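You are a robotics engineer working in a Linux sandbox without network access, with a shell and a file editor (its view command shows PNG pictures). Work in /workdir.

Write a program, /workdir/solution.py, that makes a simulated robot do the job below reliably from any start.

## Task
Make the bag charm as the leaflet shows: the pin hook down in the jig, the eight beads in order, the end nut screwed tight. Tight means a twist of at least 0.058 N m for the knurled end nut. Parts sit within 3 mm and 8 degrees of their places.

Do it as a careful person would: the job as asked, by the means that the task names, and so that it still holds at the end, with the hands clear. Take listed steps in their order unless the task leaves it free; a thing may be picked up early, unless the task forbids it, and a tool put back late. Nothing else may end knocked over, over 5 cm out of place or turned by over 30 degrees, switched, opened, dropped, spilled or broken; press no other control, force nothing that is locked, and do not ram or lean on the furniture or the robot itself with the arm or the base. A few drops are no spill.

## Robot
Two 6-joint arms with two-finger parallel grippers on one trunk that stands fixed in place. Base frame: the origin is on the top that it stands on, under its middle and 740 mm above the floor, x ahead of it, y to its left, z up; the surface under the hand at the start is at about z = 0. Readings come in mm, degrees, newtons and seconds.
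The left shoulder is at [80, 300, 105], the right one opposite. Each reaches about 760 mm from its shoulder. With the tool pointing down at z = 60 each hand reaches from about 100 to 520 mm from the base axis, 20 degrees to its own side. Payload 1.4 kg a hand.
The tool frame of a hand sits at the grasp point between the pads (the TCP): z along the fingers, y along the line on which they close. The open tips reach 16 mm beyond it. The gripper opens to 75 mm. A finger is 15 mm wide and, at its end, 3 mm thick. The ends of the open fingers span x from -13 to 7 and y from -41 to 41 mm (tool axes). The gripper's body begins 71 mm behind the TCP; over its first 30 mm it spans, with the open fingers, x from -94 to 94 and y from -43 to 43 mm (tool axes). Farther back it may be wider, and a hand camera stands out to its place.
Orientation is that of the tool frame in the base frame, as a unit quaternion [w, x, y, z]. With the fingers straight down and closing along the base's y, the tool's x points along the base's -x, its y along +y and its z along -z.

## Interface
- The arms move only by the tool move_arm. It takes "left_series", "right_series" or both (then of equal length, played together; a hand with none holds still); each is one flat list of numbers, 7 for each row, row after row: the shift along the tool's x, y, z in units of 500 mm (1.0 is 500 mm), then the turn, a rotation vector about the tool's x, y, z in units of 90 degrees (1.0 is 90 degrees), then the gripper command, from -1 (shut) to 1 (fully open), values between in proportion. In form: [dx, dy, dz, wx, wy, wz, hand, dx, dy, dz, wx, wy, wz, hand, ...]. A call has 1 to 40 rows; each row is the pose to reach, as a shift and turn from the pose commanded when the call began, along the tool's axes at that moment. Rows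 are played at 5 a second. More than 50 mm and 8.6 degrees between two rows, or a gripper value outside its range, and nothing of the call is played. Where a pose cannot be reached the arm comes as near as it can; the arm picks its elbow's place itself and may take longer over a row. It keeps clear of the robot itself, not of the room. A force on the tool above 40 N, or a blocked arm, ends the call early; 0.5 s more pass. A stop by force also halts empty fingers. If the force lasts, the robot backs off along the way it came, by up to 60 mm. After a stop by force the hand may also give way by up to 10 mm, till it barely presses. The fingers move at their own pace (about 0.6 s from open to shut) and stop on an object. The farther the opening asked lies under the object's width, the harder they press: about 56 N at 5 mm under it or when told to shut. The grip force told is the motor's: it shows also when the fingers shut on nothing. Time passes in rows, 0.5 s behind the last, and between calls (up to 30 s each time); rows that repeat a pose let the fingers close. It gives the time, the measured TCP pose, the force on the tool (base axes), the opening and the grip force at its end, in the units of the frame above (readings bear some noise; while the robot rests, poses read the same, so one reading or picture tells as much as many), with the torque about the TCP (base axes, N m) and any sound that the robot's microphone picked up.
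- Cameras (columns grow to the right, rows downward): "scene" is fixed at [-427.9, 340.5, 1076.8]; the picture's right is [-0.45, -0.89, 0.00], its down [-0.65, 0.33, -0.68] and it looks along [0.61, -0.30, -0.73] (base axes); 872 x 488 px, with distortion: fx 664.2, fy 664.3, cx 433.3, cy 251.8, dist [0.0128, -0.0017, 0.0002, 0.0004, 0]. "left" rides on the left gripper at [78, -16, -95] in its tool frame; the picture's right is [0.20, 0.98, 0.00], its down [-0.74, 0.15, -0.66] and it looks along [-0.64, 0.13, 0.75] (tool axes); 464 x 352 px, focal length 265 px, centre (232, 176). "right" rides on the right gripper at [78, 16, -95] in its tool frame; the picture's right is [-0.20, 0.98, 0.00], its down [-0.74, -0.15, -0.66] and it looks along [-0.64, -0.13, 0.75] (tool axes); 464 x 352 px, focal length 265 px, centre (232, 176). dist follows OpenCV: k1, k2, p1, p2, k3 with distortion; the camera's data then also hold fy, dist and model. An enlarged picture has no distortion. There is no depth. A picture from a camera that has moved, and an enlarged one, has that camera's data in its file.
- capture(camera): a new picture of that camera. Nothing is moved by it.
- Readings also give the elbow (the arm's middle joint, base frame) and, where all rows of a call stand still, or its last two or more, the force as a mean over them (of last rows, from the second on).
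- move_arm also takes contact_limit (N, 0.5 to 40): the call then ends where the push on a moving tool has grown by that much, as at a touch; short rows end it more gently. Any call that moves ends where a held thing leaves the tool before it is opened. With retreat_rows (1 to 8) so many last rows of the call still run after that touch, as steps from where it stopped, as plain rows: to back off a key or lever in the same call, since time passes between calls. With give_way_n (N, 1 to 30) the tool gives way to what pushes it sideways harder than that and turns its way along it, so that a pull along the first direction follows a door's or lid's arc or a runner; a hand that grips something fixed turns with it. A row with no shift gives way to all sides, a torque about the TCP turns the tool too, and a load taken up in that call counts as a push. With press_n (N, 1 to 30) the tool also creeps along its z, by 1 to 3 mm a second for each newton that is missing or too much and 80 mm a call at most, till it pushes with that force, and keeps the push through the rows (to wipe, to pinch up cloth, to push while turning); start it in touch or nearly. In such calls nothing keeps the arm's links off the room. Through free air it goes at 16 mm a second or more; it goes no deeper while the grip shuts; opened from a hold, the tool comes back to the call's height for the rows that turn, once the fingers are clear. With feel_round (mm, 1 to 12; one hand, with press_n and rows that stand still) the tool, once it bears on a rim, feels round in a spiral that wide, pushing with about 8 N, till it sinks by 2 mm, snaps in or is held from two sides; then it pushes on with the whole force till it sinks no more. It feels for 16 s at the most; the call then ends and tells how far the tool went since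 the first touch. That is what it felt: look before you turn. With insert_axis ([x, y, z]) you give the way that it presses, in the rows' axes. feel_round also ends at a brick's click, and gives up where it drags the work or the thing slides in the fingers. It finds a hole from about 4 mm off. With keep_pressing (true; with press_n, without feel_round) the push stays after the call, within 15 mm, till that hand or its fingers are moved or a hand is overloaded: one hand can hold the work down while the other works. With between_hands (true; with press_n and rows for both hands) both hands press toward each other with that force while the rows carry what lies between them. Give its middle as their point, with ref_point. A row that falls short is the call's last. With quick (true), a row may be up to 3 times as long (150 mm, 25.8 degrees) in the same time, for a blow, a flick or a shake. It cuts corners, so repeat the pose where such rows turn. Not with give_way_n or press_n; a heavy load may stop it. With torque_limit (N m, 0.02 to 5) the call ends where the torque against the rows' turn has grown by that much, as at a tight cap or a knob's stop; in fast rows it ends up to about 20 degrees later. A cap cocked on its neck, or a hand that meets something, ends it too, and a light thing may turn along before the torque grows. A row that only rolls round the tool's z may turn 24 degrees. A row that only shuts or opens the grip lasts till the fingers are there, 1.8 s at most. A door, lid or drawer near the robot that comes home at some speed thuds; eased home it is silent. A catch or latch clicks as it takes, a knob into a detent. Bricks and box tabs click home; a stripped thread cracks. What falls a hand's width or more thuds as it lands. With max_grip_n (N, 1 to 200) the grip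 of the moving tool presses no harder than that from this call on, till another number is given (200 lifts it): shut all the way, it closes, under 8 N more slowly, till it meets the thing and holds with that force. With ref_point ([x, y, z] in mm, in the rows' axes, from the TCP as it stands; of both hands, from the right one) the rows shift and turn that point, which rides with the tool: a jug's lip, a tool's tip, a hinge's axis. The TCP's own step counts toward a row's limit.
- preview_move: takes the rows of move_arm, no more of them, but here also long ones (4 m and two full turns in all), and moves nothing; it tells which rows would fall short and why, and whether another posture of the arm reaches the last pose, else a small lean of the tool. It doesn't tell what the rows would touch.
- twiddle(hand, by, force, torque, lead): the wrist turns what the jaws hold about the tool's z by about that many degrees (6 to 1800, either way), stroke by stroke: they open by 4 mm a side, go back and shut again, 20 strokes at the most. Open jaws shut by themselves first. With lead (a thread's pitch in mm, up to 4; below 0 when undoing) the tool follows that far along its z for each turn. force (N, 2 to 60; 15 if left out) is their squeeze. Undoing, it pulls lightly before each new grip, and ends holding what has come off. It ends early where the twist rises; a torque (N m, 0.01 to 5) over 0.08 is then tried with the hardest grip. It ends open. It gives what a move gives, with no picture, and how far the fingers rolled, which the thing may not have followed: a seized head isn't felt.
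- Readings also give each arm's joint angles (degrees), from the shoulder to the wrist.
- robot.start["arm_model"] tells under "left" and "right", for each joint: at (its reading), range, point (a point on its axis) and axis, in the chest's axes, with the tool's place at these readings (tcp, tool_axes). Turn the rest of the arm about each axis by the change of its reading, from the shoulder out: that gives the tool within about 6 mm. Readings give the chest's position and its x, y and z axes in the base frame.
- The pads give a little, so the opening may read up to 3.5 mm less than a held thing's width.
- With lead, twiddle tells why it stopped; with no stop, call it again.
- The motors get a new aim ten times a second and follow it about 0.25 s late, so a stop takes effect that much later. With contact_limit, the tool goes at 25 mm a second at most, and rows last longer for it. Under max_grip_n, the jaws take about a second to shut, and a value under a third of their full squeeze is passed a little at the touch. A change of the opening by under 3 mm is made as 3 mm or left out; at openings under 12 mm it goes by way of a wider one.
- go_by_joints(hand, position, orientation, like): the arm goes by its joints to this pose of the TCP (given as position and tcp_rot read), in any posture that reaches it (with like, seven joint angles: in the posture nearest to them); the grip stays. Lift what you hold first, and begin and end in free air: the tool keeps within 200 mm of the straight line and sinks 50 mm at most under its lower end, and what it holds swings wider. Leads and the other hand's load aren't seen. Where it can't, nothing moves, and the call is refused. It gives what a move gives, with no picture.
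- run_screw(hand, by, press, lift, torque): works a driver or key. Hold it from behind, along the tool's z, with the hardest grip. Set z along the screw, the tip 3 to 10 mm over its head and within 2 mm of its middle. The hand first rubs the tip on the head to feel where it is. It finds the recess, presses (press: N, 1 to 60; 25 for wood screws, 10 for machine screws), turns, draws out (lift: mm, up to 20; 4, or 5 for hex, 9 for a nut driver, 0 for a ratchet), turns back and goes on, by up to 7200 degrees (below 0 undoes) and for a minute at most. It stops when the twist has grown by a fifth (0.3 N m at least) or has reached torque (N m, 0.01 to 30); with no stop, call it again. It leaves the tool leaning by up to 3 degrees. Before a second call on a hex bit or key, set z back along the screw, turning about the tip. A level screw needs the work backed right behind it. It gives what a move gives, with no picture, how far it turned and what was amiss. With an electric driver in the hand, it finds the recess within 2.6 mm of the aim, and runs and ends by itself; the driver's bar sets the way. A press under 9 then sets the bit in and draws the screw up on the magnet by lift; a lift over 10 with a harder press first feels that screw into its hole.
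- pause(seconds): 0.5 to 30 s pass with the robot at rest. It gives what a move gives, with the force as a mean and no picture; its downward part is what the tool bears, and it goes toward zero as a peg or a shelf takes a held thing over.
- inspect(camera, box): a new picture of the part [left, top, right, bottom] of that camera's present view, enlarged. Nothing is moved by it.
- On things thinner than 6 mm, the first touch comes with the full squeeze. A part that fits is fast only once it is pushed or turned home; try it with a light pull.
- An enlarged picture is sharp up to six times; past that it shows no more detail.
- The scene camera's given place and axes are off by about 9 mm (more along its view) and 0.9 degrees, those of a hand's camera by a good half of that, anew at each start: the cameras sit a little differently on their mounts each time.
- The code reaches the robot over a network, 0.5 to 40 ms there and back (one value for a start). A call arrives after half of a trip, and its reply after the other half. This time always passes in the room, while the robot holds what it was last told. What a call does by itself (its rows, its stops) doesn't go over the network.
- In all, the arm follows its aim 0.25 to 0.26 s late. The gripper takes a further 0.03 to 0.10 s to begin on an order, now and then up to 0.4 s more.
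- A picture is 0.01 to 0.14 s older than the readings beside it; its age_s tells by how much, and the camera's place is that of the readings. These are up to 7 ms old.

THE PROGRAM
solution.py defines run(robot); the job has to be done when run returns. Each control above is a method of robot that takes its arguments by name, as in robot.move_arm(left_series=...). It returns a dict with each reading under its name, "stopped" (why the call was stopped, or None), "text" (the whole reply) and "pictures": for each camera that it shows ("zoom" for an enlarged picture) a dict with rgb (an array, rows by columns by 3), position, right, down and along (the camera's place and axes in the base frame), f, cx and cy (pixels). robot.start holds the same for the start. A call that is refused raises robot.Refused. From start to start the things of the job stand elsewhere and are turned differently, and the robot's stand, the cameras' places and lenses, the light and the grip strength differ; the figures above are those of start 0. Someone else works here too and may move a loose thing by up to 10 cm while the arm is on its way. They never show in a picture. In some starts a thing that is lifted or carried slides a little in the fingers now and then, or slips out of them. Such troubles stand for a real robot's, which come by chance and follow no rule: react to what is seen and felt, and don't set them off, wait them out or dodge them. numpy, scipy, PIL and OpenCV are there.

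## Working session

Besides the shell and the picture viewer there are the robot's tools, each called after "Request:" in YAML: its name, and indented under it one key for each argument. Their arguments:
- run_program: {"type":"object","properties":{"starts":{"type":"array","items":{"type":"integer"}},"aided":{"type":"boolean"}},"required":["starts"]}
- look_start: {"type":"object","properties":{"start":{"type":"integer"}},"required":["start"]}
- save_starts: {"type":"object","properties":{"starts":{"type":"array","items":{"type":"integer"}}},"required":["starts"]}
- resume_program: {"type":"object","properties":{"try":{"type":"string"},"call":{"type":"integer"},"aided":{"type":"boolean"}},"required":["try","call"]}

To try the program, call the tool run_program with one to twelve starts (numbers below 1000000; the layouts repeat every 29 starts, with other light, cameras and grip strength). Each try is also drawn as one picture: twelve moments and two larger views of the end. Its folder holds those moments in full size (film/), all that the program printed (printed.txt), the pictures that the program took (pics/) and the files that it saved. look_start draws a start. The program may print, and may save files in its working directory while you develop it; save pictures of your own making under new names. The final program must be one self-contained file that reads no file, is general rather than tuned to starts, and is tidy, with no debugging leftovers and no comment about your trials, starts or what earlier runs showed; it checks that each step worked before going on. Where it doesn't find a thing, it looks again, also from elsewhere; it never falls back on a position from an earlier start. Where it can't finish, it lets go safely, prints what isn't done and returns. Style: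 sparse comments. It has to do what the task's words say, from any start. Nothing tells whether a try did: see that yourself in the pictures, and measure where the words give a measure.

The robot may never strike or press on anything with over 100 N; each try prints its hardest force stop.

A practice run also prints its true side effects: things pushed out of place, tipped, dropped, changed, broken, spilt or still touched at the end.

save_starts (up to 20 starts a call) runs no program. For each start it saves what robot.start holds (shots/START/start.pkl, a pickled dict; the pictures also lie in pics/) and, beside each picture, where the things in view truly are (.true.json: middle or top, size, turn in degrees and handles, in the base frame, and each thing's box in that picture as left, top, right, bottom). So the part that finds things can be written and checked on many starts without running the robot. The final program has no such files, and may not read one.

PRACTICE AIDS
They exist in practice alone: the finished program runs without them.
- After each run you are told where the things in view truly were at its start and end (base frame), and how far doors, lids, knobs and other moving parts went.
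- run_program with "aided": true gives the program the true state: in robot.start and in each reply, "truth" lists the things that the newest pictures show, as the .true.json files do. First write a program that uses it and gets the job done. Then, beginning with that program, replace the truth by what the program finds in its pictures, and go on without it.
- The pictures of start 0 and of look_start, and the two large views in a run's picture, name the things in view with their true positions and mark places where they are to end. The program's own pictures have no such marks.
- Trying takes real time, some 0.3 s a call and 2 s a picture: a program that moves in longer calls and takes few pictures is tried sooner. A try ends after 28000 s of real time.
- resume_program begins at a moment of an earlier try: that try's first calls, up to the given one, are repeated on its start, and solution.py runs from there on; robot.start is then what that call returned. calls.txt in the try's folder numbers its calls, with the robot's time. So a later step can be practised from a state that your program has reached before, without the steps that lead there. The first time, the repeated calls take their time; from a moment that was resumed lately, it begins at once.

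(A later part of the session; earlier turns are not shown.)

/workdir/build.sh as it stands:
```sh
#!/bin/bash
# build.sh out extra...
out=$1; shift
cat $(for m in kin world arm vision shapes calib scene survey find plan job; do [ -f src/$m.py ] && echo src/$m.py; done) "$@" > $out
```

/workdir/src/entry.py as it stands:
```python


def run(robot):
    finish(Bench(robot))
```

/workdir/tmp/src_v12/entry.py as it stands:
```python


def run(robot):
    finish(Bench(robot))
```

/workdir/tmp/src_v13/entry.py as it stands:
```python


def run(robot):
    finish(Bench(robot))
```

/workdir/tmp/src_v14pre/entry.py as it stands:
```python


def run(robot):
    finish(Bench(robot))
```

```bash
cd /workdir; tail -22 runs/067_start1027/out.txt | cut -c1-200
```

```text
 137 c121   candidates(gold [29] None) -> [41]
 254 c179  hunt(gold [29] None 3) -> None
 258 c179   candidates(gold [29] None) -> [41]
 370 c239  hunt(gold [29] None 3) -> None
 374 c239   candidates(nut [29] None) -> [42]
 379 c241  hunt(nut [29] None 3) -> nut@[ 284.2 -292.5    7.6] z[ 0. -0.  1.]
 379 c241 jig [180.49  48.43   0.06] 90.0158572967486 rest [ 360.29 -189.71   -0.01] teal@[267.5   2.4  10.4] z[0. 0. 1.] teal@[ 280.8 -184.3   20. ] z[0. 0. 1.] purple@[52.8 70.2  8.7] z[0. 0. 1.] or
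 381 c242 TRUTH 
 381 c242 checkpoint take_stock0
 384 c243   park(right [-0.48  0.1   1.92  1.04  0.18  1.41]) -> None
 388 c245  examine(gold@[329.8 140.6   4.4] z[0. 0. 1.]) -> True
 388 c245 EXAMINE True
 392 c245    candidates(gold [29] None) -> [41]
 448 c272    park(left [ 1.25  0.94  0.53  1.39 -0.29 -0.78]) -> None
 505 c307   hunt(gold [29] None 5) -> None
 508 c308   park(right) -> None
 533 c329   park(left) -> None
 562 c350   park(right) -> None
 571 c359    candidates(gold [29] None) -> [40]
 611 c381   hunt(gold [29] None 5) -> gold@[133.5 410.4   4.5] z[ 0. -0.  1.]
 611 c381  find_part(gold None) -> gold@[133.5 410.4   4.5] z[ 0. -0.  1.]
 611 c381 END rss 341.924 cpu 217.234367179
```

```bash
cd /workdir; ./build.sh solution.py src/entry.py; cp solution.py tmp/final_v4.py; awk 'length>125' solution.py | wc -l; python -m pyflakes solution.py 2>&1 | head; python - <<'EOF'
import re,ast
s=open('/workdir/solution.py').read()
t=ast.parse(s)
names=[n.name for n in ast.walk(t) if isinstance(n,(ast.FunctionDef,ast.ClassDef))]+[x.id for n in t.body if isinstance(n,ast.Assign) for tg in n.targets for x in ast.walk(tg) if isinstance(x,ast.Name)]
print([n for n in set(names) if len(re.findall(r'\b'+n+r'\b',s))<2])
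EOF
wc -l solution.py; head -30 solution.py
```

```text
0
python3.13: No module named pyflakes
['run']
2975 solution.py
"""Makes the beaded bag charm: pin into the jig, eight beads in order, end nut tight.

Lengths are in mm and angles in radians, unless a name or a call says degrees.
"""
import itertools
import re

import cv2
import numpy as np
from scipy import ndimage
from scipy.optimize import least_squares
from scipy.spatial.transform import Rotation

SIDE = {"left": 1, "right": -1}
OTHER = {"left": "right", "right": "left"}
DOWN = np.diag([-1.0, 1.0, -1.0])
X, Y, UP = np.eye(3)
DEG = np.pi / 180


class Trouble(Exception):
    """A step did not work."""


# ---------------------------------------------------------------- geometry

def spin(axis, angle):
    angle = np.asarray(angle, float)
    i, j = (axis + 1) % 3, (axis + 2) % 3
    R = np.zeros(angle.shape + (3, 3))
```

Request:
run_program:
  starts: [1055,1056,1029,1030,1031,1032]

```text
start 1055: the program ran to its end; ended at 1303 s after 929 calls; force stops 0; side effects: none; picture: runs/068_start1055/film.png
truly, at the start (base frame, mm): charm pin middle [546.0, 113.0, 22.0], turned 79.0 degrees; gold disc bead middle [269.0, 100.0, 5.0], turned 39.0 degrees; teal barrel bead middle [312.0, -113.0, 10.0], turned -106.0 degrees; white round bead middle [6.0, -94.0, 9.0], turned -153.0 degrees; large orange bead middle [692.0, 38.0, 12.0], turned 165.0 degrees; white round bead middle [695.0, -63.0, 9.0], turned 175.0 degrees; purple cube bead middle [338.0, 91.0, 9.0], turned -41.0 degrees; teal barrel bead middle [407.0, 94.0, 10.0], turned 12.0 degrees; gold disc bead middle [286.0, -14.0, 7.0], turned 142.0 degrees; knurled end nut middle [437.0, -85.0, 8.0], turned -79.0 degrees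; leaflet middle [439.0, 336.0, 133.0], turned -16.0 degrees; pin rest middle [550.0, 112.0, 13.0], turned -11.0 degrees; pink round bead middle [540.0, 35.0, 19.0], turned 0.0 degrees; bead board middle [540.0, 5.0, 8.0], turned 0.0 degrees; bead board middle [160.0, 5.0, 8.0], turned 0.0 degrees; black barrel bead middle [160.0, -25.0, 20.0], turned 0.0 degrees
truly, at the end (base frame, mm): gold disc bead middle [350.0, -20.0, 41.0], turned 24.0 degrees; teal barrel bead middle [350.0, -20.0, 56.0], turned -91.0 degrees; large orange bead middle [350.0, -20.0, 95.0], turned 98.0 degrees; white round bead middle [350.0, -20.0, 116.0], turned -83.0 degrees; purple cube bead middle [350.0, -20.0, 133.0], turned -1.0 degrees; teal barrel bead middle [350.0, -20.0, 152.0], turned 6.0 degrees; gold disc bead middle [350.0, -20.0, 166.0], turned 19.0 degrees; knurled end nut middle [350.0, -20.0, 178.0], turned 24.0 degrees; leaflet middle [439.0, 336.0, 133.0], turned -16.0 degrees; green cube bead middle [105.0, 35.0, 19.0], turned 0.0 degrees; sealed bead jar middle [-40.0, 430.0, 40.0], turned 9.0 degrees; bead board middle [160.0, 5.0, 8.0], turned 0.0 degrees; black barrel bead middle [160.0, -25.0, 20.0], turned 0.0 degrees; pin rest middle [549.0, 109.0, 13.0], turned -12.0 degrees; pink round bead middle [540.0, 35.0, 19.0], turned 0.0 degrees; sealed bead jar middle [-130.0, 450.0, 40.0], turned 0.0 degrees
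Trying again, as the white part is not where it was.
The nut is seated and holds a twist of 0.14 N m.
The charm is made.

start 1056: the program ran to its end; ended at 1548 s after 1157 calls; force stops 0; side effects: none; picture: runs/068_start1056/film.png
truly, at the start (base frame, mm): charm pin middle [361.0, -185.0, 22.0], turned -8.0 degrees; gold disc bead middle [132.0, 411.0, 5.0], turned 100.0 degrees; teal barrel bead middle [280.0, -182.0, 20.0], turned -33.0 degrees; white round bead middle [318.0, 228.0, 9.0], turned 135.0 degrees; large orange bead middle [109.0, -3.0, 12.0], turned 31.0 degrees; white round bead middle [239.0, -285.0, 9.0], turned 36.0 degrees; purple cube bead middle [52.0, 72.0, 9.0], turned 9.0 degrees; teal barrel bead middle [267.0, 4.0, 10.0], turned -29.0 degrees; gold disc bead middle [329.0, 142.0, 5.0], turned 58.0 degrees; knurled end nut middle [284.0, -289.0, 8.0], turned 2.0 degrees; pin rest middle [361.0, -188.0, 13.0], turned -98.0 degrees; green cube bead middle [235.0, 295.0, 19.0], turned -90.0 degrees; bead board middle [205.0, 240.0, 8.0], turned -90.0 degrees; pink round bead middle [253.0, -137.0, 19.0], turned -90.0 degrees; black barrel bead middle [175.0, 240.0, 20.0], turned -90.0 degrees; bead board middle [223.0, -137.0, 8.0], turned -90.0 degrees
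truly, at the end (base frame, mm): gold disc bead middle [179.0, 50.0, 166.0], turned -119.0 degrees; teal barrel bead middle [179.0, 50.0, 56.0], turned -66.0 degrees; white round bead middle [179.0, 50.0, 75.0], turned 8.0 degrees; large orange bead middle [180.0, 50.0, 95.0], turned 138.0 degrees; white round bead middle [179.0, 51.0, 116.0], turned 58.0 degrees; purple cube bead middle [179.0, 51.0, 133.0], turned -91.0 degrees; teal barrel bead middle [180.0, 51.0, 152.0], turned 35.0 degrees; gold disc bead middle [180.0, 50.0, 42.0], turned -49.0 degrees; knurled end nut middle [180.0, 50.0, 178.0], turned -4.0 degrees; green cube bead middle [235.0, 295.0, 19.0], turned -90.0 degrees; black barrel bead middle [175.0, 240.0, 20.0], turned -90.0 degrees; bead board middle [205.0, 240.0, 8.0], turned -90.0 degrees; pink round bead middle [253.0, -137.0, 19.0], turned -90.0 degrees; bead board middle [223.0, -137.0, 8.0], turned -90.0 degrees; pin rest middle [361.0, -188.0, 13.0], turned -98.0 degrees
Trying again, as the white part is not where it was.
The nut is seated and holds a twist of 0.16 N m.
The charm is made.

start 1029: the program ran to its end; ended at 1077 s after 761 calls; force stops 0; side effects: none; picture: runs/068_start1029/film.png
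truly, at the start (base frame, mm): charm pin middle [375.0, -192.0, 22.0], turned -3.0 degrees; gold disc bead middle [330.0, 65.0, 5.0], turned 76.0 degrees; teal barrel bead middle [380.0, 197.0, 10.0], turned -138.0 degrees; white round bead middle [77.0, -133.0, 9.0], turned -169.0 degrees; large orange bead middle [469.0, -163.0, 12.0], turned 77.0 degrees; white round bead middle [405.0, -37.0, 9.0], turned 127.0 degrees; purple cube bead middle [401.0, 101.0, 9.0], turned -2.0 degrees; teal barrel bead middle [115.0, 71.0, 10.0], turned 66.0 degrees; gold disc bead middle [295.0, 9.0, 5.0], turned 141.0 degrees; knurled end nut middle [348.0, 10.0, 8.0], turned 114.0 degrees; pin rest middle [375.0, -195.0, 13.0], turned -93.0 degrees; green cube bead middle [285.0, 245.0, 19.0], turned -90.0 degrees; pink round bead middle [285.0, -190.0, 19.0], turned -90.0 degrees; bead board middle [255.0, -190.0, 8.0], turned -90.0 degrees; bead board middle [255.0, 190.0, 8.0], turned -90.0 degrees; black barrel bead middle [225.0, 190.0, 20.0], turned -90.0 degrees
truly, at the end (base frame, mm): gold disc bead middle [230.0, 1.0, 42.0], turned 140.0 degrees; teal barrel bead middle [230.0, 1.0, 56.0], turned -102.0 degrees; white round bead middle [231.0, 0.0, 116.0], turned -86.0 degrees; large orange bead middle [230.0, 0.0, 95.0], turned 107.0 degrees; white round bead middle [230.0, 1.0, 75.0], turned -141.0 degrees; purple cube bead middle [230.0, 0.0, 133.0], turned 88.0 degrees; teal barrel bead middle [230.0, 0.0, 152.0], turned -12.0 degrees; gold disc bead middle [230.0, 0.0, 166.0], turned 78.0 degrees; knurled end nut middle [230.0, 0.0, 178.0], turned 44.0 degrees; green cube bead middle [285.0, 245.0, 19.0], turned -90.0 degrees; black barrel bead middle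 [225.0, 190.0, 20.0], turned -90.0 degrees; bead board middle [255.0, 190.0, 8.0], turned -90.0 degrees; bead board middle [255.0, -190.0, 8.0], turned -90.0 degrees; pin rest middle [375.0, -195.0, 13.0], turned -92.0 degrees
The nut is seated and holds a twist of 0.12 N m.
The charm is made.

start 1030: the program ran to its end; ended at 1313 s after 969 calls; force stops 0; side effects: none; picture: runs/068_start1030/film.png
truly, at the start (base frame, mm): charm pin middle [453.0, 4.0, 22.0], turned 3.0 degrees; gold disc bead middle [439.0, 362.0, 5.0], turned -137.0 degrees; teal barrel bead middle [339.0, 196.0, 10.0], turned -154.0 degrees; white round bead middle [401.0, 223.0, 9.0], turned -136.0 degrees; large orange bead middle [274.0, -197.0, 12.0], turned 174.0 degrees; white round bead middle [136.0, 205.0, 9.0], turned -152.0 degrees; purple cube bead middle [486.0, 241.0, 9.0], turned -97.0 degrees; teal barrel bead middle [183.0, 152.0, 10.0], turned -109.0 degrees; gold disc bead middle [467.0, 123.0, 5.0], turned -52.0 degrees; knurled end nut middle [163.0, -93.0, 7.0], turned 138.0 degrees; bead board middle [305.0, 340.0, 8.0], turned -90.0 degrees; green cube bead middle [335.0, 395.0, 19.0], turned -90.0 degrees; black barrel bead middle [275.0, 340.0, 20.0], turned -90.0 degrees; leaflet middle [648.0, 218.0, 133.0], turned -89.0 degrees; pink round bead middle [282.0, -40.0, 19.0], turned -111.0 degrees; pin rest middle [454.0, 1.0, 13.0], turned -87.0 degrees
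truly, at the end (base frame, mm): charm pin middle [280.0, 150.0, 93.0], turned -92.0 degrees; gold disc bead middle [280.0, 150.0, 42.0], turned 99.0 degrees; teal barrel bead middle [280.0, 151.0, 56.0], turned -105.0 degrees; white round bead middle [280.0, 150.0, 75.0], turned -89.0 degrees; large orange bead middle [280.0, 151.0, 95.0], turned 163.0 degrees; white round bead middle [280.0, 151.0, 116.0], turned 122.0 degrees; purple cube bead middle [280.0, 150.0, 133.0], turned -93.0 degrees; teal barrel bead middle [280.0, 150.0, 152.0], turned 177.0 degrees; gold disc bead middle [280.0, 150.0, 166.0], turned -82.0 degrees; knurled end nut middle [280.0, 150.0, 178.0], turned -141.0 degrees; black barrel bead middle [275.0, 340.0, 20.0], turned -90.0 degrees; green cube bead middle [335.0, 395.0, 19.0], turned -90.0 degrees; bead board middle [305.0, 340.0, 8.0], turned -90.0 degrees
Trying again, as the fingers did not shut on the gold part.
The nut is seated and holds a twist of 0.20 N m.
Trying again, as the nut may have eased.
The nut is seated and holds a twist of 0.21 N m.
The charm is made.

start 1031: the program ran to its end; ended at 1065 s after 748 calls; force stops 0; side effects: none; picture: runs/068_start1031/film.png
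truly, at the start (base frame, mm): charm pin middle [353.0, -171.0, 22.0], turned 22.0 degrees; gold disc bead middle [316.0, 6.0, 5.0], turned -152.0 degrees; teal barrel bead middle [295.0, 52.0, 10.0], turned 27.0 degrees; white round bead middle [375.0, -1.0, 9.0], turned -92.0 degrees; large orange bead middle [271.0, -66.0, 12.0], turned -59.0 degrees; white round bead middle [219.0, 16.0, 9.0], turned 115.0 degrees; purple cube bead middle [140.0, 37.0, 9.0], turned 77.0 degrees; teal barrel bead middle [74.0, 135.0, 10.0], turned 105.0 degrees; gold disc bead middle [274.0, -428.0, 5.0], turned 108.0 degrees; knurled end nut middle [342.0, -360.0, 8.0], turned -10.0 degrees; pin rest middle [355.0, -174.0, 13.0], turned -68.0 degrees; pink round bead middle [235.0, -240.0, 19.0], turned -90.0 degrees; green cube bead middle [235.0, 195.0, 19.0], turned -90.0 degrees; leaflet middle [549.0, -135.0, 133.0], turned -99.0 degrees; bead board middle [205.0, -240.0, 8.0], turned -90.0 degrees; sealed bead jar middle [630.0, 340.0, 40.0], turned -81.0 degrees
truly, at the end (base frame, mm): gold disc bead middle [180.0, -49.0, 42.0], turned -148.0 degrees; teal barrel bead middle [180.0, -50.0, 56.0], turned 35.0 degrees; white round bead middle [180.0, -49.0, 75.0], turned -83.0 degrees; large orange bead middle [180.0, -49.0, 95.0], turned -54.0 degrees; white round bead middle [180.0, -48.0, 116.0], turned 150.0 degrees; purple cube bead middle [181.0, -48.0, 133.0], turned 88.0 degrees; teal barrel bead middle [181.0, -48.0, 152.0], turned 45.0 degrees; gold disc bead middle [180.0, -48.0, 166.0], turned 168.0 degrees; knurled end nut middle [180.0, -48.0, 178.0], turned 48.0 degrees; pink round bead middle [235.0, -240.0, 19.0], turned -90.0 degrees; bead board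 middle [205.0, -240.0, 8.0], turned -90.0 degrees; green cube bead middle [235.0, 195.0, 19.0], turned -90.0 degrees; black barrel bead middle [175.0, 140.0, 20.0], turned -90.0 degrees; bead board middle [205.0, 140.0, 8.0], turned -90.0 degrees; pin rest middle [355.0, -174.0, 13.0], turned -68.0 degrees
The nut is seated and holds a twist of 0.22 N m.
The charm is made.

start 1032: the program ran to its end; ended at 1166 s after 882 calls; force stops 0; side effects: none; picture: runs/068_start1032/film.png
truly, at the start (base frame, mm): charm pin middle [429.0, -135.0, 22.0], turned 23.0 degrees; gold disc bead middle [425.0, 180.0, 5.0], turned -7.0 degrees; teal barrel bead middle [331.0, 2.0, 10.0], turned 9.0 degrees; white round bead middle [208.0, 8.0, 9.0], turned -42.0 degrees; large orange bead middle [287.0, -35.0, 12.0], turned -6.0 degrees; white round bead middle [387.0, 113.0, 9.0], turned -30.0 degrees; purple cube bead middle [485.0, 67.0, 9.0], turned 8.0 degrees; teal barrel bead middle [506.0, 109.0, 10.0], turned 102.0 degrees; gold disc bead middle [476.0, -8.0, 5.0], turned -85.0 degrees; knurled end nut middle [381.0, 23.0, 8.0], turned -99.0 degrees; green cube bead middle [335.0, 295.0, 19.0], turned -90.0 degrees; bead board middle [305.0, 240.0, 8.0], turned -90.0 degrees; black barrel bead middle [275.0, 240.0, 20.0], turned -90.0 degrees; pink round bead middle [335.0, -140.0, 19.0], turned -90.0 degrees; pin rest middle [431.0, -138.0, 13.0], turned -67.0 degrees; bead board middle [305.0, -140.0, 8.0], turned -90.0 degrees
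truly, at the end (base frame, mm): gold disc bead middle [280.0, 51.0, 41.0], turned -125.0 degrees; teal barrel bead middle [281.0, 50.0, 56.0], turned -51.0 degrees; white round bead middle [281.0, 50.0, 116.0], turned -18.0 degrees; large orange bead middle [281.0, 50.0, 95.0], turned 104.0 degrees; white round bead middle [280.0, 50.0, 75.0], turned 15.0 degrees; purple cube bead middle [281.0, 50.0, 133.0], turned 4.0 degrees; teal barrel bead middle [281.0, 51.0, 152.0], turned -42.0 degrees; gold disc bead middle [281.0, 51.0, 166.0], turned -152.0 degrees; knurled end nut middle [280.0, 50.0, 178.0], turned -5.0 degrees; green cube bead middle [335.0, 295.0, 19.0], turned -90.0 degrees; black barrel bead middle [275.0, 240.0, 20.0], turned -90.0 degrees; bead board middle [305.0, 240.0, 8.0], turned -90.0 degrees; bead board middle [305.0, -140.0, 8.0], turned -90.0 degrees; pink round bead middle [335.0, -140.0, 19.0], turned -90.0 degrees
The nut is seated and holds a twist of 0.11 N m.
The charm is made.
```

```bash
cd /workdir; cmp solution.py tmp/final_v4.py && echo same; cat tmp/last.py; python tmp/last.py '068_*'
```

```text
same
import sys,glob,cv2,json,numpy as np,re
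# per try: last whole-charm view and last nut close-up
ims=[]
for d in sorted(sum([glob.glob('/workdir/runs/'+a) for a in sys.argv[1:]],[])):
    C=[l.split() for l in open(d+'/calls.txt') if l[0].isdigit()]
    last_pause=max(int(c[0]) for c in C if c[-1]=='pause')
    P=sorted(glob.glob(d+'/pics/*_zoom.png'),key=lambda p:int(re.findall(r'(\d+)_zoom',p)[0]))
    after=[p for p in P if int(re.findall(r'(\d+)_zoom',p)[0])>last_pause]
    def f(p):
        j=json.load(open(p[:-3]+'json')); return j.get('f') or j.get('fx')
    col=[cv2.resize(cv2.imread(p),(464,352))[::-1,::-1][:,117:347].copy() for p in (after[0],min(after[1:],key=f))]
    cv2.putText(col[0],d.split('start')[-1],(2,16),0,.6,(0,255,255),2); ims.append(np.vstack(col))
cv2.imwrite('/workdir/tmp/o.png',np.hstack(ims))
```

View /workdir/tmp/o.png

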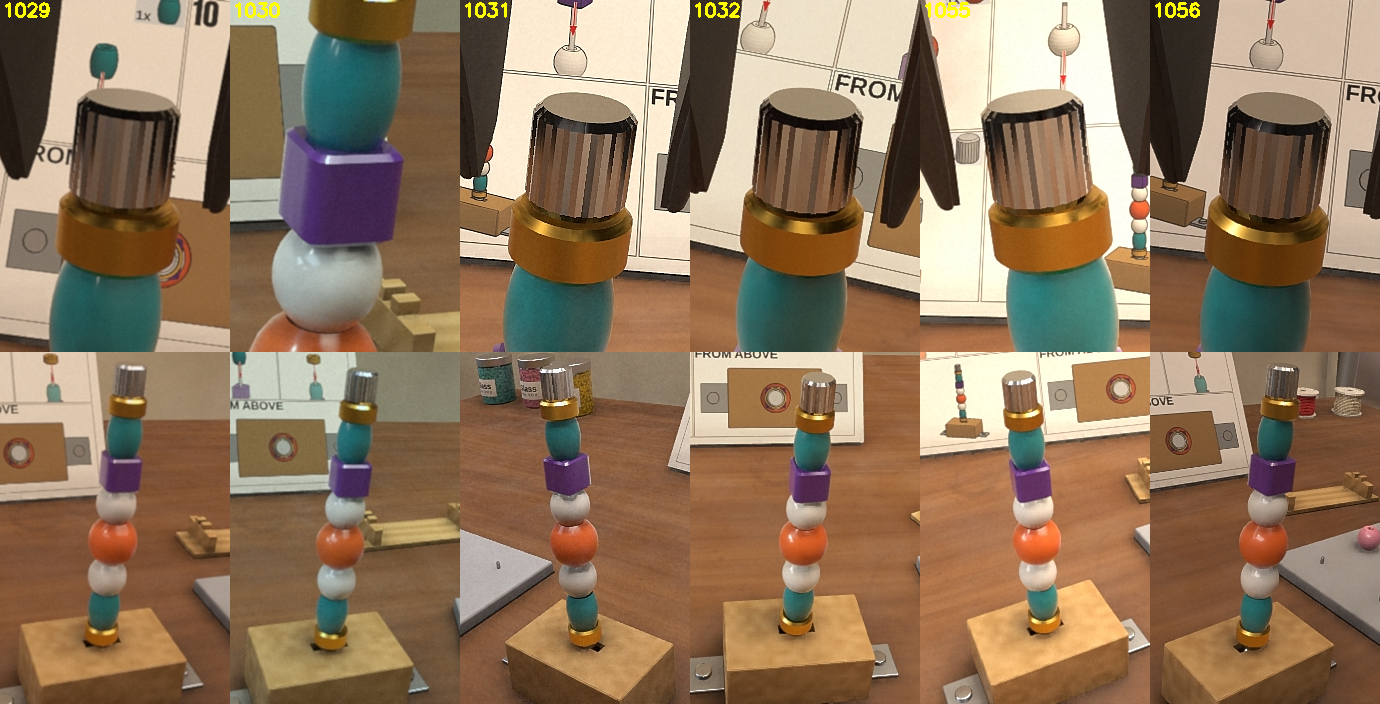

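Request:
run_program:
  starts: [1033,1034,1035,1036,1037,1038]

```text
start 1033: the program ran to its end; ended at 1189 s after 862 calls; force stops 0; side effects: none; picture: runs/069_start1033/film.png
truly, at the start (base frame, mm): charm pin middle [412.0, -211.0, 22.0], turned 32.0 degrees; gold disc bead middle [214.0, 59.0, 5.0], turned -151.0 degrees; teal barrel bead middle [425.0, -6.0, 10.0], turned -129.0 degrees; white round bead middle [437.0, 69.0, 9.0], turned -103.0 degrees; large orange bead middle [167.0, -99.0, 22.0], turned 151.0 degrees; white round bead middle [236.0, -41.0, 9.0], turned -96.0 degrees; purple cube bead middle [377.0, 98.0, 9.0], turned 157.0 degrees; teal barrel bead middle [338.0, 113.0, 10.0], turned 109.0 degrees; gold disc bead middle [214.0, 121.0, 5.0], turned -105.0 degrees; knurled end nut middle [368.0, 21.0, 8.0], turned 14.0 degrees; green cube bead middle [335.0, 295.0, 19.0], turned -90.0 degrees; pin rest middle [414.0, -214.0, 13.0], turned -58.0 degrees; bead board middle [305.0, 240.0, 8.0], turned -90.0 degrees; black barrel bead middle [275.0, 240.0, 20.0], turned -90.0 degrees; pink round bead middle [219.0, -174.0, 19.0], turned -92.0 degrees; bead board middle [189.0, -172.0, 8.0], turned -92.0 degrees
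truly, at the end (base frame, mm): gold disc bead middle [280.0, 50.0, 41.0], turned -177.0 degrees; teal barrel bead middle [280.0, 51.0, 56.0], turned -143.0 degrees; white round bead middle [280.0, 51.0, 75.0], turned -93.0 degrees; large orange bead middle [280.0, 51.0, 95.0], turned -115.0 degrees; white round bead middle [280.0, 51.0, 116.0], turned -32.0 degrees; purple cube bead middle [280.0, 51.0, 133.0], turned 177.0 degrees; teal barrel bead middle [280.0, 51.0, 152.0], turned 159.0 degrees; gold disc bead middle [281.0, 50.0, 166.0], turned -64.0 degrees; knurled end nut middle [280.0, 50.0, 178.0], turned 141.0 degrees; green cube bead middle [335.0, 295.0, 19.0], turned -90.0 degrees; black barrel bead middle [275.0, 240.0, 20.0], turned -90.0 degrees; bead board middle [305.0, 240.0, 8.0], turned -90.0 degrees; pink round bead middle [219.0, -174.0, 19.0], turned -92.0 degrees; bead board middle [189.0, -172.0, 8.0], turned -92.0 degrees; pin rest middle [414.0, -214.0, 13.0], turned -58.0 degrees
The nut is seated and holds a twist of 0.17 N m.
The charm is made.

start 1034: the program ran to its end; ended at 1122 s after 814 calls; force stops 0; side effects: none; picture: runs/069_start1034/film.png
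truly, at the start (base frame, mm): charm pin middle [458.0, -8.0, 22.0], turned -26.0 degrees; gold disc bead middle [417.0, 142.0, 5.0], turned -83.0 degrees; teal barrel bead middle [345.0, 132.0, 10.0], turned 42.0 degrees; white round bead middle [272.0, 424.0, 9.0], turned -66.0 degrees; large orange bead middle [172.0, 82.0, 12.0], turned 92.0 degrees; white round bead middle [224.0, 68.0, 9.0], turned -126.0 degrees; purple cube bead middle [218.0, 212.0, 9.0], turned 168.0 degrees; teal barrel bead middle [350.0, 72.0, 10.0], turned 52.0 degrees; gold disc bead middle [93.0, -177.0, 5.0], turned 106.0 degrees; knurled end nut middle [191.0, -4.0, 8.0], turned 94.0 degrees; green cube bead middle [353.0, 319.0, 19.0], turned -117.0 degrees; bead board middle [301.0, 284.0, 8.0], turned -117.0 degrees; black barrel bead middle [275.0, 298.0, 20.0], turned -117.0 degrees; pink round bead middle [335.0, -90.0, 19.0], turned -90.0 degrees; bead board middle [305.0, -90.0, 8.0], turned -90.0 degrees; leaflet middle [650.0, 139.0, 133.0], turned -94.0 degrees
truly, at the end (base frame, mm): charm pin middle [280.0, 100.0, 93.0], turned -92.0 degrees; gold disc bead middle [280.0, 100.0, 42.0], turned 179.0 degrees; teal barrel bead middle [280.0, 100.0, 56.0], turned 99.0 degrees; white round bead middle [280.0, 101.0, 116.0], turned 142.0 degrees; large orange bead middle [280.0, 101.0, 95.0], turned 67.0 degrees; white round bead middle [281.0, 100.0, 75.0], turned -162.0 degrees; purple cube bead middle [280.0, 101.0, 133.0], turned 178.0 degrees; teal barrel bead middle [280.0, 101.0, 152.0], turned 117.0 degrees; gold disc bead middle [280.0, 101.0, 166.0], turned -171.0 degrees; knurled end nut middle [280.0, 101.0, 178.0], turned 123.0 degrees; black barrel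 bead middle [275.0, 298.0, 20.0], turned -117.0 degrees; bead board middle [301.0, 284.0, 8.0], turned -117.0 degrees; green cube bead middle [353.0, 319.0, 19.0], turned -117.0 degrees; bead board middle [305.0, -90.0, 8.0], turned -90.0 degrees
The nut is seated and holds a twist of 0.18 N m.
The charm is made.

start 1035: the program ran to its end; ended at 1237 s after 922 calls; force stops 0; side effects: none; picture: runs/069_start1035/film.png
truly, at the start (base frame, mm): charm pin middle [422.0, -45.0, 22.0], turned 3.0 degrees; gold disc bead middle [199.0, 348.0, 5.0], turned -78.0 degrees; teal barrel bead middle [117.0, -126.0, 10.0], turned 147.0 degrees; white round bead middle [347.0, 140.0, 9.0], turned 144.0 degrees; large orange bead middle [249.0, -28.0, 22.0], turned -16.0 degrees; white round bead middle [212.0, 181.0, 9.0], turned -126.0 degrees; purple cube bead middle [161.0, 90.0, 9.0], turned 75.0 degrees; teal barrel bead middle [296.0, 286.0, 20.0], turned 55.0 degrees; gold disc bead middle [323.0, -153.0, 5.0], turned -18.0 degrees; knurled end nut middle [440.0, 148.0, 8.0], turned -12.0 degrees; green cube bead middle [367.0, 379.0, 19.0], turned -101.0 degrees; bead board middle [326.0, 331.0, 8.0], turned -101.0 degrees; black barrel bead middle [297.0, 337.0, 20.0], turned -101.0 degrees; leaflet middle [586.0, 243.0, 133.0], turned -95.0 degrees; pin rest middle [422.0, -48.0, 13.0], turned -87.0 degrees; pink round bead middle [335.0, -40.0, 19.0], turned -90.0 degrees
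truly, at the end (base frame, mm): gold disc bead middle [281.0, 151.0, 166.0], turned 143.0 degrees; teal barrel bead middle [280.0, 151.0, 56.0], turned -106.0 degrees; white round bead middle [280.0, 150.0, 75.0], turned -130.0 degrees; large orange bead middle [281.0, 151.0, 95.0], turned 26.0 degrees; white round bead middle [280.0, 151.0, 116.0], turned 177.0 degrees; purple cube bead middle [280.0, 151.0, 133.0], turned 88.0 degrees; teal barrel bead middle [281.0, 151.0, 152.0], turned -41.0 degrees; gold disc bead middle [280.0, 150.0, 42.0], turned -73.0 degrees; knurled end nut middle [280.0, 151.0, 178.0], turned -122.0 degrees; black barrel bead middle [297.0, 337.0, 20.0], turned -101.0 degrees; bead board middle [326.0, 331.0, 8.0], turned -101.0 degrees; green cube bead middle [367.0, 379.0, 19.0], turned -101.0 degrees
Trying again, as the white part is not where it was.
The nut is seated and holds a twist of 0.11 N m.
The charm is made.

start 1036: the program ran to its end; ended at 1141 s after 839 calls; force stops 0; side effects: none; picture: runs/069_start1036/film.png
truly, at the start (base frame, mm): charm pin middle [429.0, -136.0, 22.0], turned -5.0 degrees; gold disc bead middle [206.0, 13.0, 5.0], turned -15.0 degrees; teal barrel bead middle [387.0, 194.0, 10.0], turned -86.0 degrees; white round bead middle [350.0, -3.0, 9.0], turned 34.0 degrees; large orange bead middle [192.0, -192.0, 22.0], turned 80.0 degrees; white round bead middle [366.0, -198.0, 9.0], turned -116.0 degrees; purple cube bead middle [209.0, 189.0, 19.0], turned -25.0 degrees; teal barrel bead middle [450.0, 297.0, 10.0], turned -73.0 degrees; gold disc bead middle [408.0, 38.0, 5.0], turned -32.0 degrees; knurled end nut middle [220.0, 78.0, 8.0], turned 25.0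 degrees; green cube bead middle [229.0, 312.0, 19.0], turned -78.0 degrees; pin rest middle [429.0, -140.0, 13.0], turned -95.0 degrees; bead board middle [211.0, 252.0, 8.0], turned -78.0 degrees; pink round bead middle [250.0, -163.0, 19.0], turned -110.0 degrees; black barrel bead middle [182.0, 246.0, 20.0], turned -78.0 degrees; bead board middle [222.0, -153.0, 8.0], turned -110.0 degrees
truly, at the end (base frame, mm): charm pin middle [280.0, 50.0, 93.0], turned 92.0 degrees; gold disc bead middle [280.0, 51.0, 166.0], turned 32.0 degrees; teal barrel bead middle [280.0, 50.0, 56.0], turned -59.0 degrees; white round bead middle [280.0, 51.0, 116.0], turned 96.0 degrees; large orange bead middle [281.0, 50.0, 95.0], turned 149.0 degrees; white round bead middle [280.0, 51.0, 75.0], turned -143.0 degrees; purple cube bead middle [280.0, 51.0, 133.0], turned -3.0 degrees; teal barrel bead middle [280.0, 51.0, 152.0], turned -48.0 degrees; gold disc bead middle [280.0, 51.0, 41.0], turned 19.0 degrees; knurled end nut middle [280.0, 50.0, 178.0], turned -78.0 degrees; green cube bead middle [229.0, 312.0, 19.0], turned -78.0 degrees; black barrel bead middle [182.0, 246.0, 20.0], turned -78.0 degrees; bead board middle [211.0, 252.0, 8.0], turned -78.0 degrees; pink round bead middle [250.0, -163.0, 19.0], turned -110.0 degrees; bead board middle [222.0, -153.0, 8.0], turned -110.0 degrees
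The nut is seated and holds a twist of 0.18 N m.
The charm is made.

start 1037: the program ran to its end; ended at 951 s after 743 calls; force stops 0; side effects: none; picture: runs/069_start1037/film.png
truly, at the start (base frame, mm): charm pin middle [409.0, -168.0, 22.0], turned 2.0 degrees; gold disc bead middle [209.0, 169.0, 5.0], turned 107.0 degrees; teal barrel bead middle [433.0, 138.0, 10.0], turned 148.0 degrees; white round bead middle [440.0, 204.0, 9.0], turned 97.0 degrees; large orange bead middle [497.0, -174.0, 12.0], turned -157.0 degrees; white round bead middle [158.0, 43.0, 9.0], turned 121.0 degrees; purple cube bead middle [324.0, 143.0, 9.0], turned -112.0 degrees; teal barrel bead middle [364.0, 247.0, 20.0], turned -154.0 degrees; gold disc bead middle [359.0, 61.0, 5.0], turned -134.0 degrees; knurled end nut middle [413.0, -2.0, 8.0], turned -45.0 degrees; green cube bead middle [342.0, 320.0, 19.0], turned -92.0 degrees; bead board middle [310.0, 266.0, 8.0], turned -92.0 degrees; black barrel bead middle [280.0, 267.0, 20.0], turned -92.0 degrees; pin rest middle [409.0, -171.0, 13.0], turned -88.0 degrees; pink round bead middle [335.0, -140.0, 19.0], turned -90.0 degrees; bead board middle [305.0, -140.0, 8.0], turned -90.0 degrees
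truly, at the end (base frame, mm): gold disc bead middle [280.0, 51.0, 42.0], turned 45.0 degrees; teal barrel bead middle [280.0, 51.0, 56.0], turned 143.0 degrees; white round bead middle [280.0, 51.0, 75.0], turned 83.0 degrees; large orange bead middle [280.0, 50.0, 95.0], turned -179.0 degrees; white round bead middle [280.0, 51.0, 116.0], turned 141.0 degrees; purple cube bead middle [280.0, 51.0, 133.0], turned 179.0 degrees; teal barrel bead middle [280.0, 51.0, 152.0], turned -169.0 degrees; gold disc bead middle [280.0, 51.0, 166.0], turned -74.0 degrees; knurled end nut middle [280.0, 51.0, 178.0], turned -113.0 degrees; black barrel bead middle [280.0, 267.0, 20.0], turned -92.0 degrees; green cube bead middle [342.0, 320.0, 19.0], turned -92.0 degrees; bead board middle [310.0, 266.0, 8.0], turned -92.0 degrees; bead board middle [305.0, -140.0, 8.0], turned -90.0 degrees; pink round bead middle [335.0, -140.0, 19.0], turned -90.0 degrees; pin rest middle [405.0, -171.0, 13.0], turned -90.0 degrees
The nut is seated and holds a twist of 0.17 N m.
The charm is made.

start 1038: the program ran to its end; ended at 975 s after 744 calls; force stops 0; side effects: none; picture: runs/069_start1038/film.png
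truly, at the start (base frame, mm): charm pin middle [456.0, -214.0, 22.0], turned 10.0 degrees; gold disc bead middle [349.0, -55.0, 5.0], turned -120.0 degrees; teal barrel bead middle [224.0, -120.0, 10.0], turned 88.0 degrees; large orange bead middle [385.0, 33.0, 12.0], turned 132.0 degrees; white round bead middle [183.0, -101.0, 9.0], turned 77.0 degrees; purple cube bead middle [431.0, 221.0, 9.0], turned 174.0 degrees; teal barrel bead middle [367.0, -100.0, 10.0], turned 79.0 degrees; gold disc bead middle [434.0, -62.0, 5.0], turned 55.0 degrees; knurled end nut middle [391.0, -232.0, 8.0], turned -149.0 degrees; green cube bead middle [370.0, 222.0, 19.0], turned -113.0 degrees; pink round bead middle [335.0, -240.0, 19.0], turned -90.0 degrees; pin rest middle [457.0, -217.0, 13.0], turned -80.0 degrees; bead board middle [305.0, -240.0, 8.0], turned -90.0 degrees; black barrel bead middle [293.0, 194.0, 20.0], turned -113.0 degrees; bead board middle [321.0, 183.0, 8.0], turned -113.0 degrees; sealed bead jar middle [730.0, 340.0, 40.0], turned -81.0 degrees
truly, at the end (base frame, mm): charm pin middle [280.0, -50.0, 93.0], turned 88.0 degrees; gold disc bead middle [280.0, -50.0, 166.0], turned 179.0 degrees; teal barrel bead middle [280.0, -50.0, 152.0], turned 151.0 degrees; white round bead middle [280.0, -50.0, 116.0], turned 148.0 degrees; large orange bead middle [280.0, -50.0, 95.0], turned 68.0 degrees; white round bead middle [280.0, -50.0, 75.0], turned 104.0 degrees; purple cube bead middle [280.0, -50.0, 133.0], turned 88.0 degrees; gold disc bead middle [280.0, -50.0, 41.0], turned 68.0 degrees; bead board middle [305.0, -240.0, 8.0], turned -90.0 degrees; pink round bead middle [335.0, -240.0, 19.0], turned -90.0 degrees; black barrel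 bead middle [293.0, 194.0, 20.0], turned -113.0 degrees; green cube bead middle [370.0, 222.0, 19.0], turned -113.0 degrees; bead board middle [321.0, 183.0, 8.0], turned -113.0 degrees; pin rest middle [457.0, -217.0, 13.0], turned -80.0 degrees
The nut is seated and holds a twist of 0.20 N m.
The charm is made.
```

```bash
cd /workdir; python tmp/last.py '069_*'
```

```text
(no output)
```

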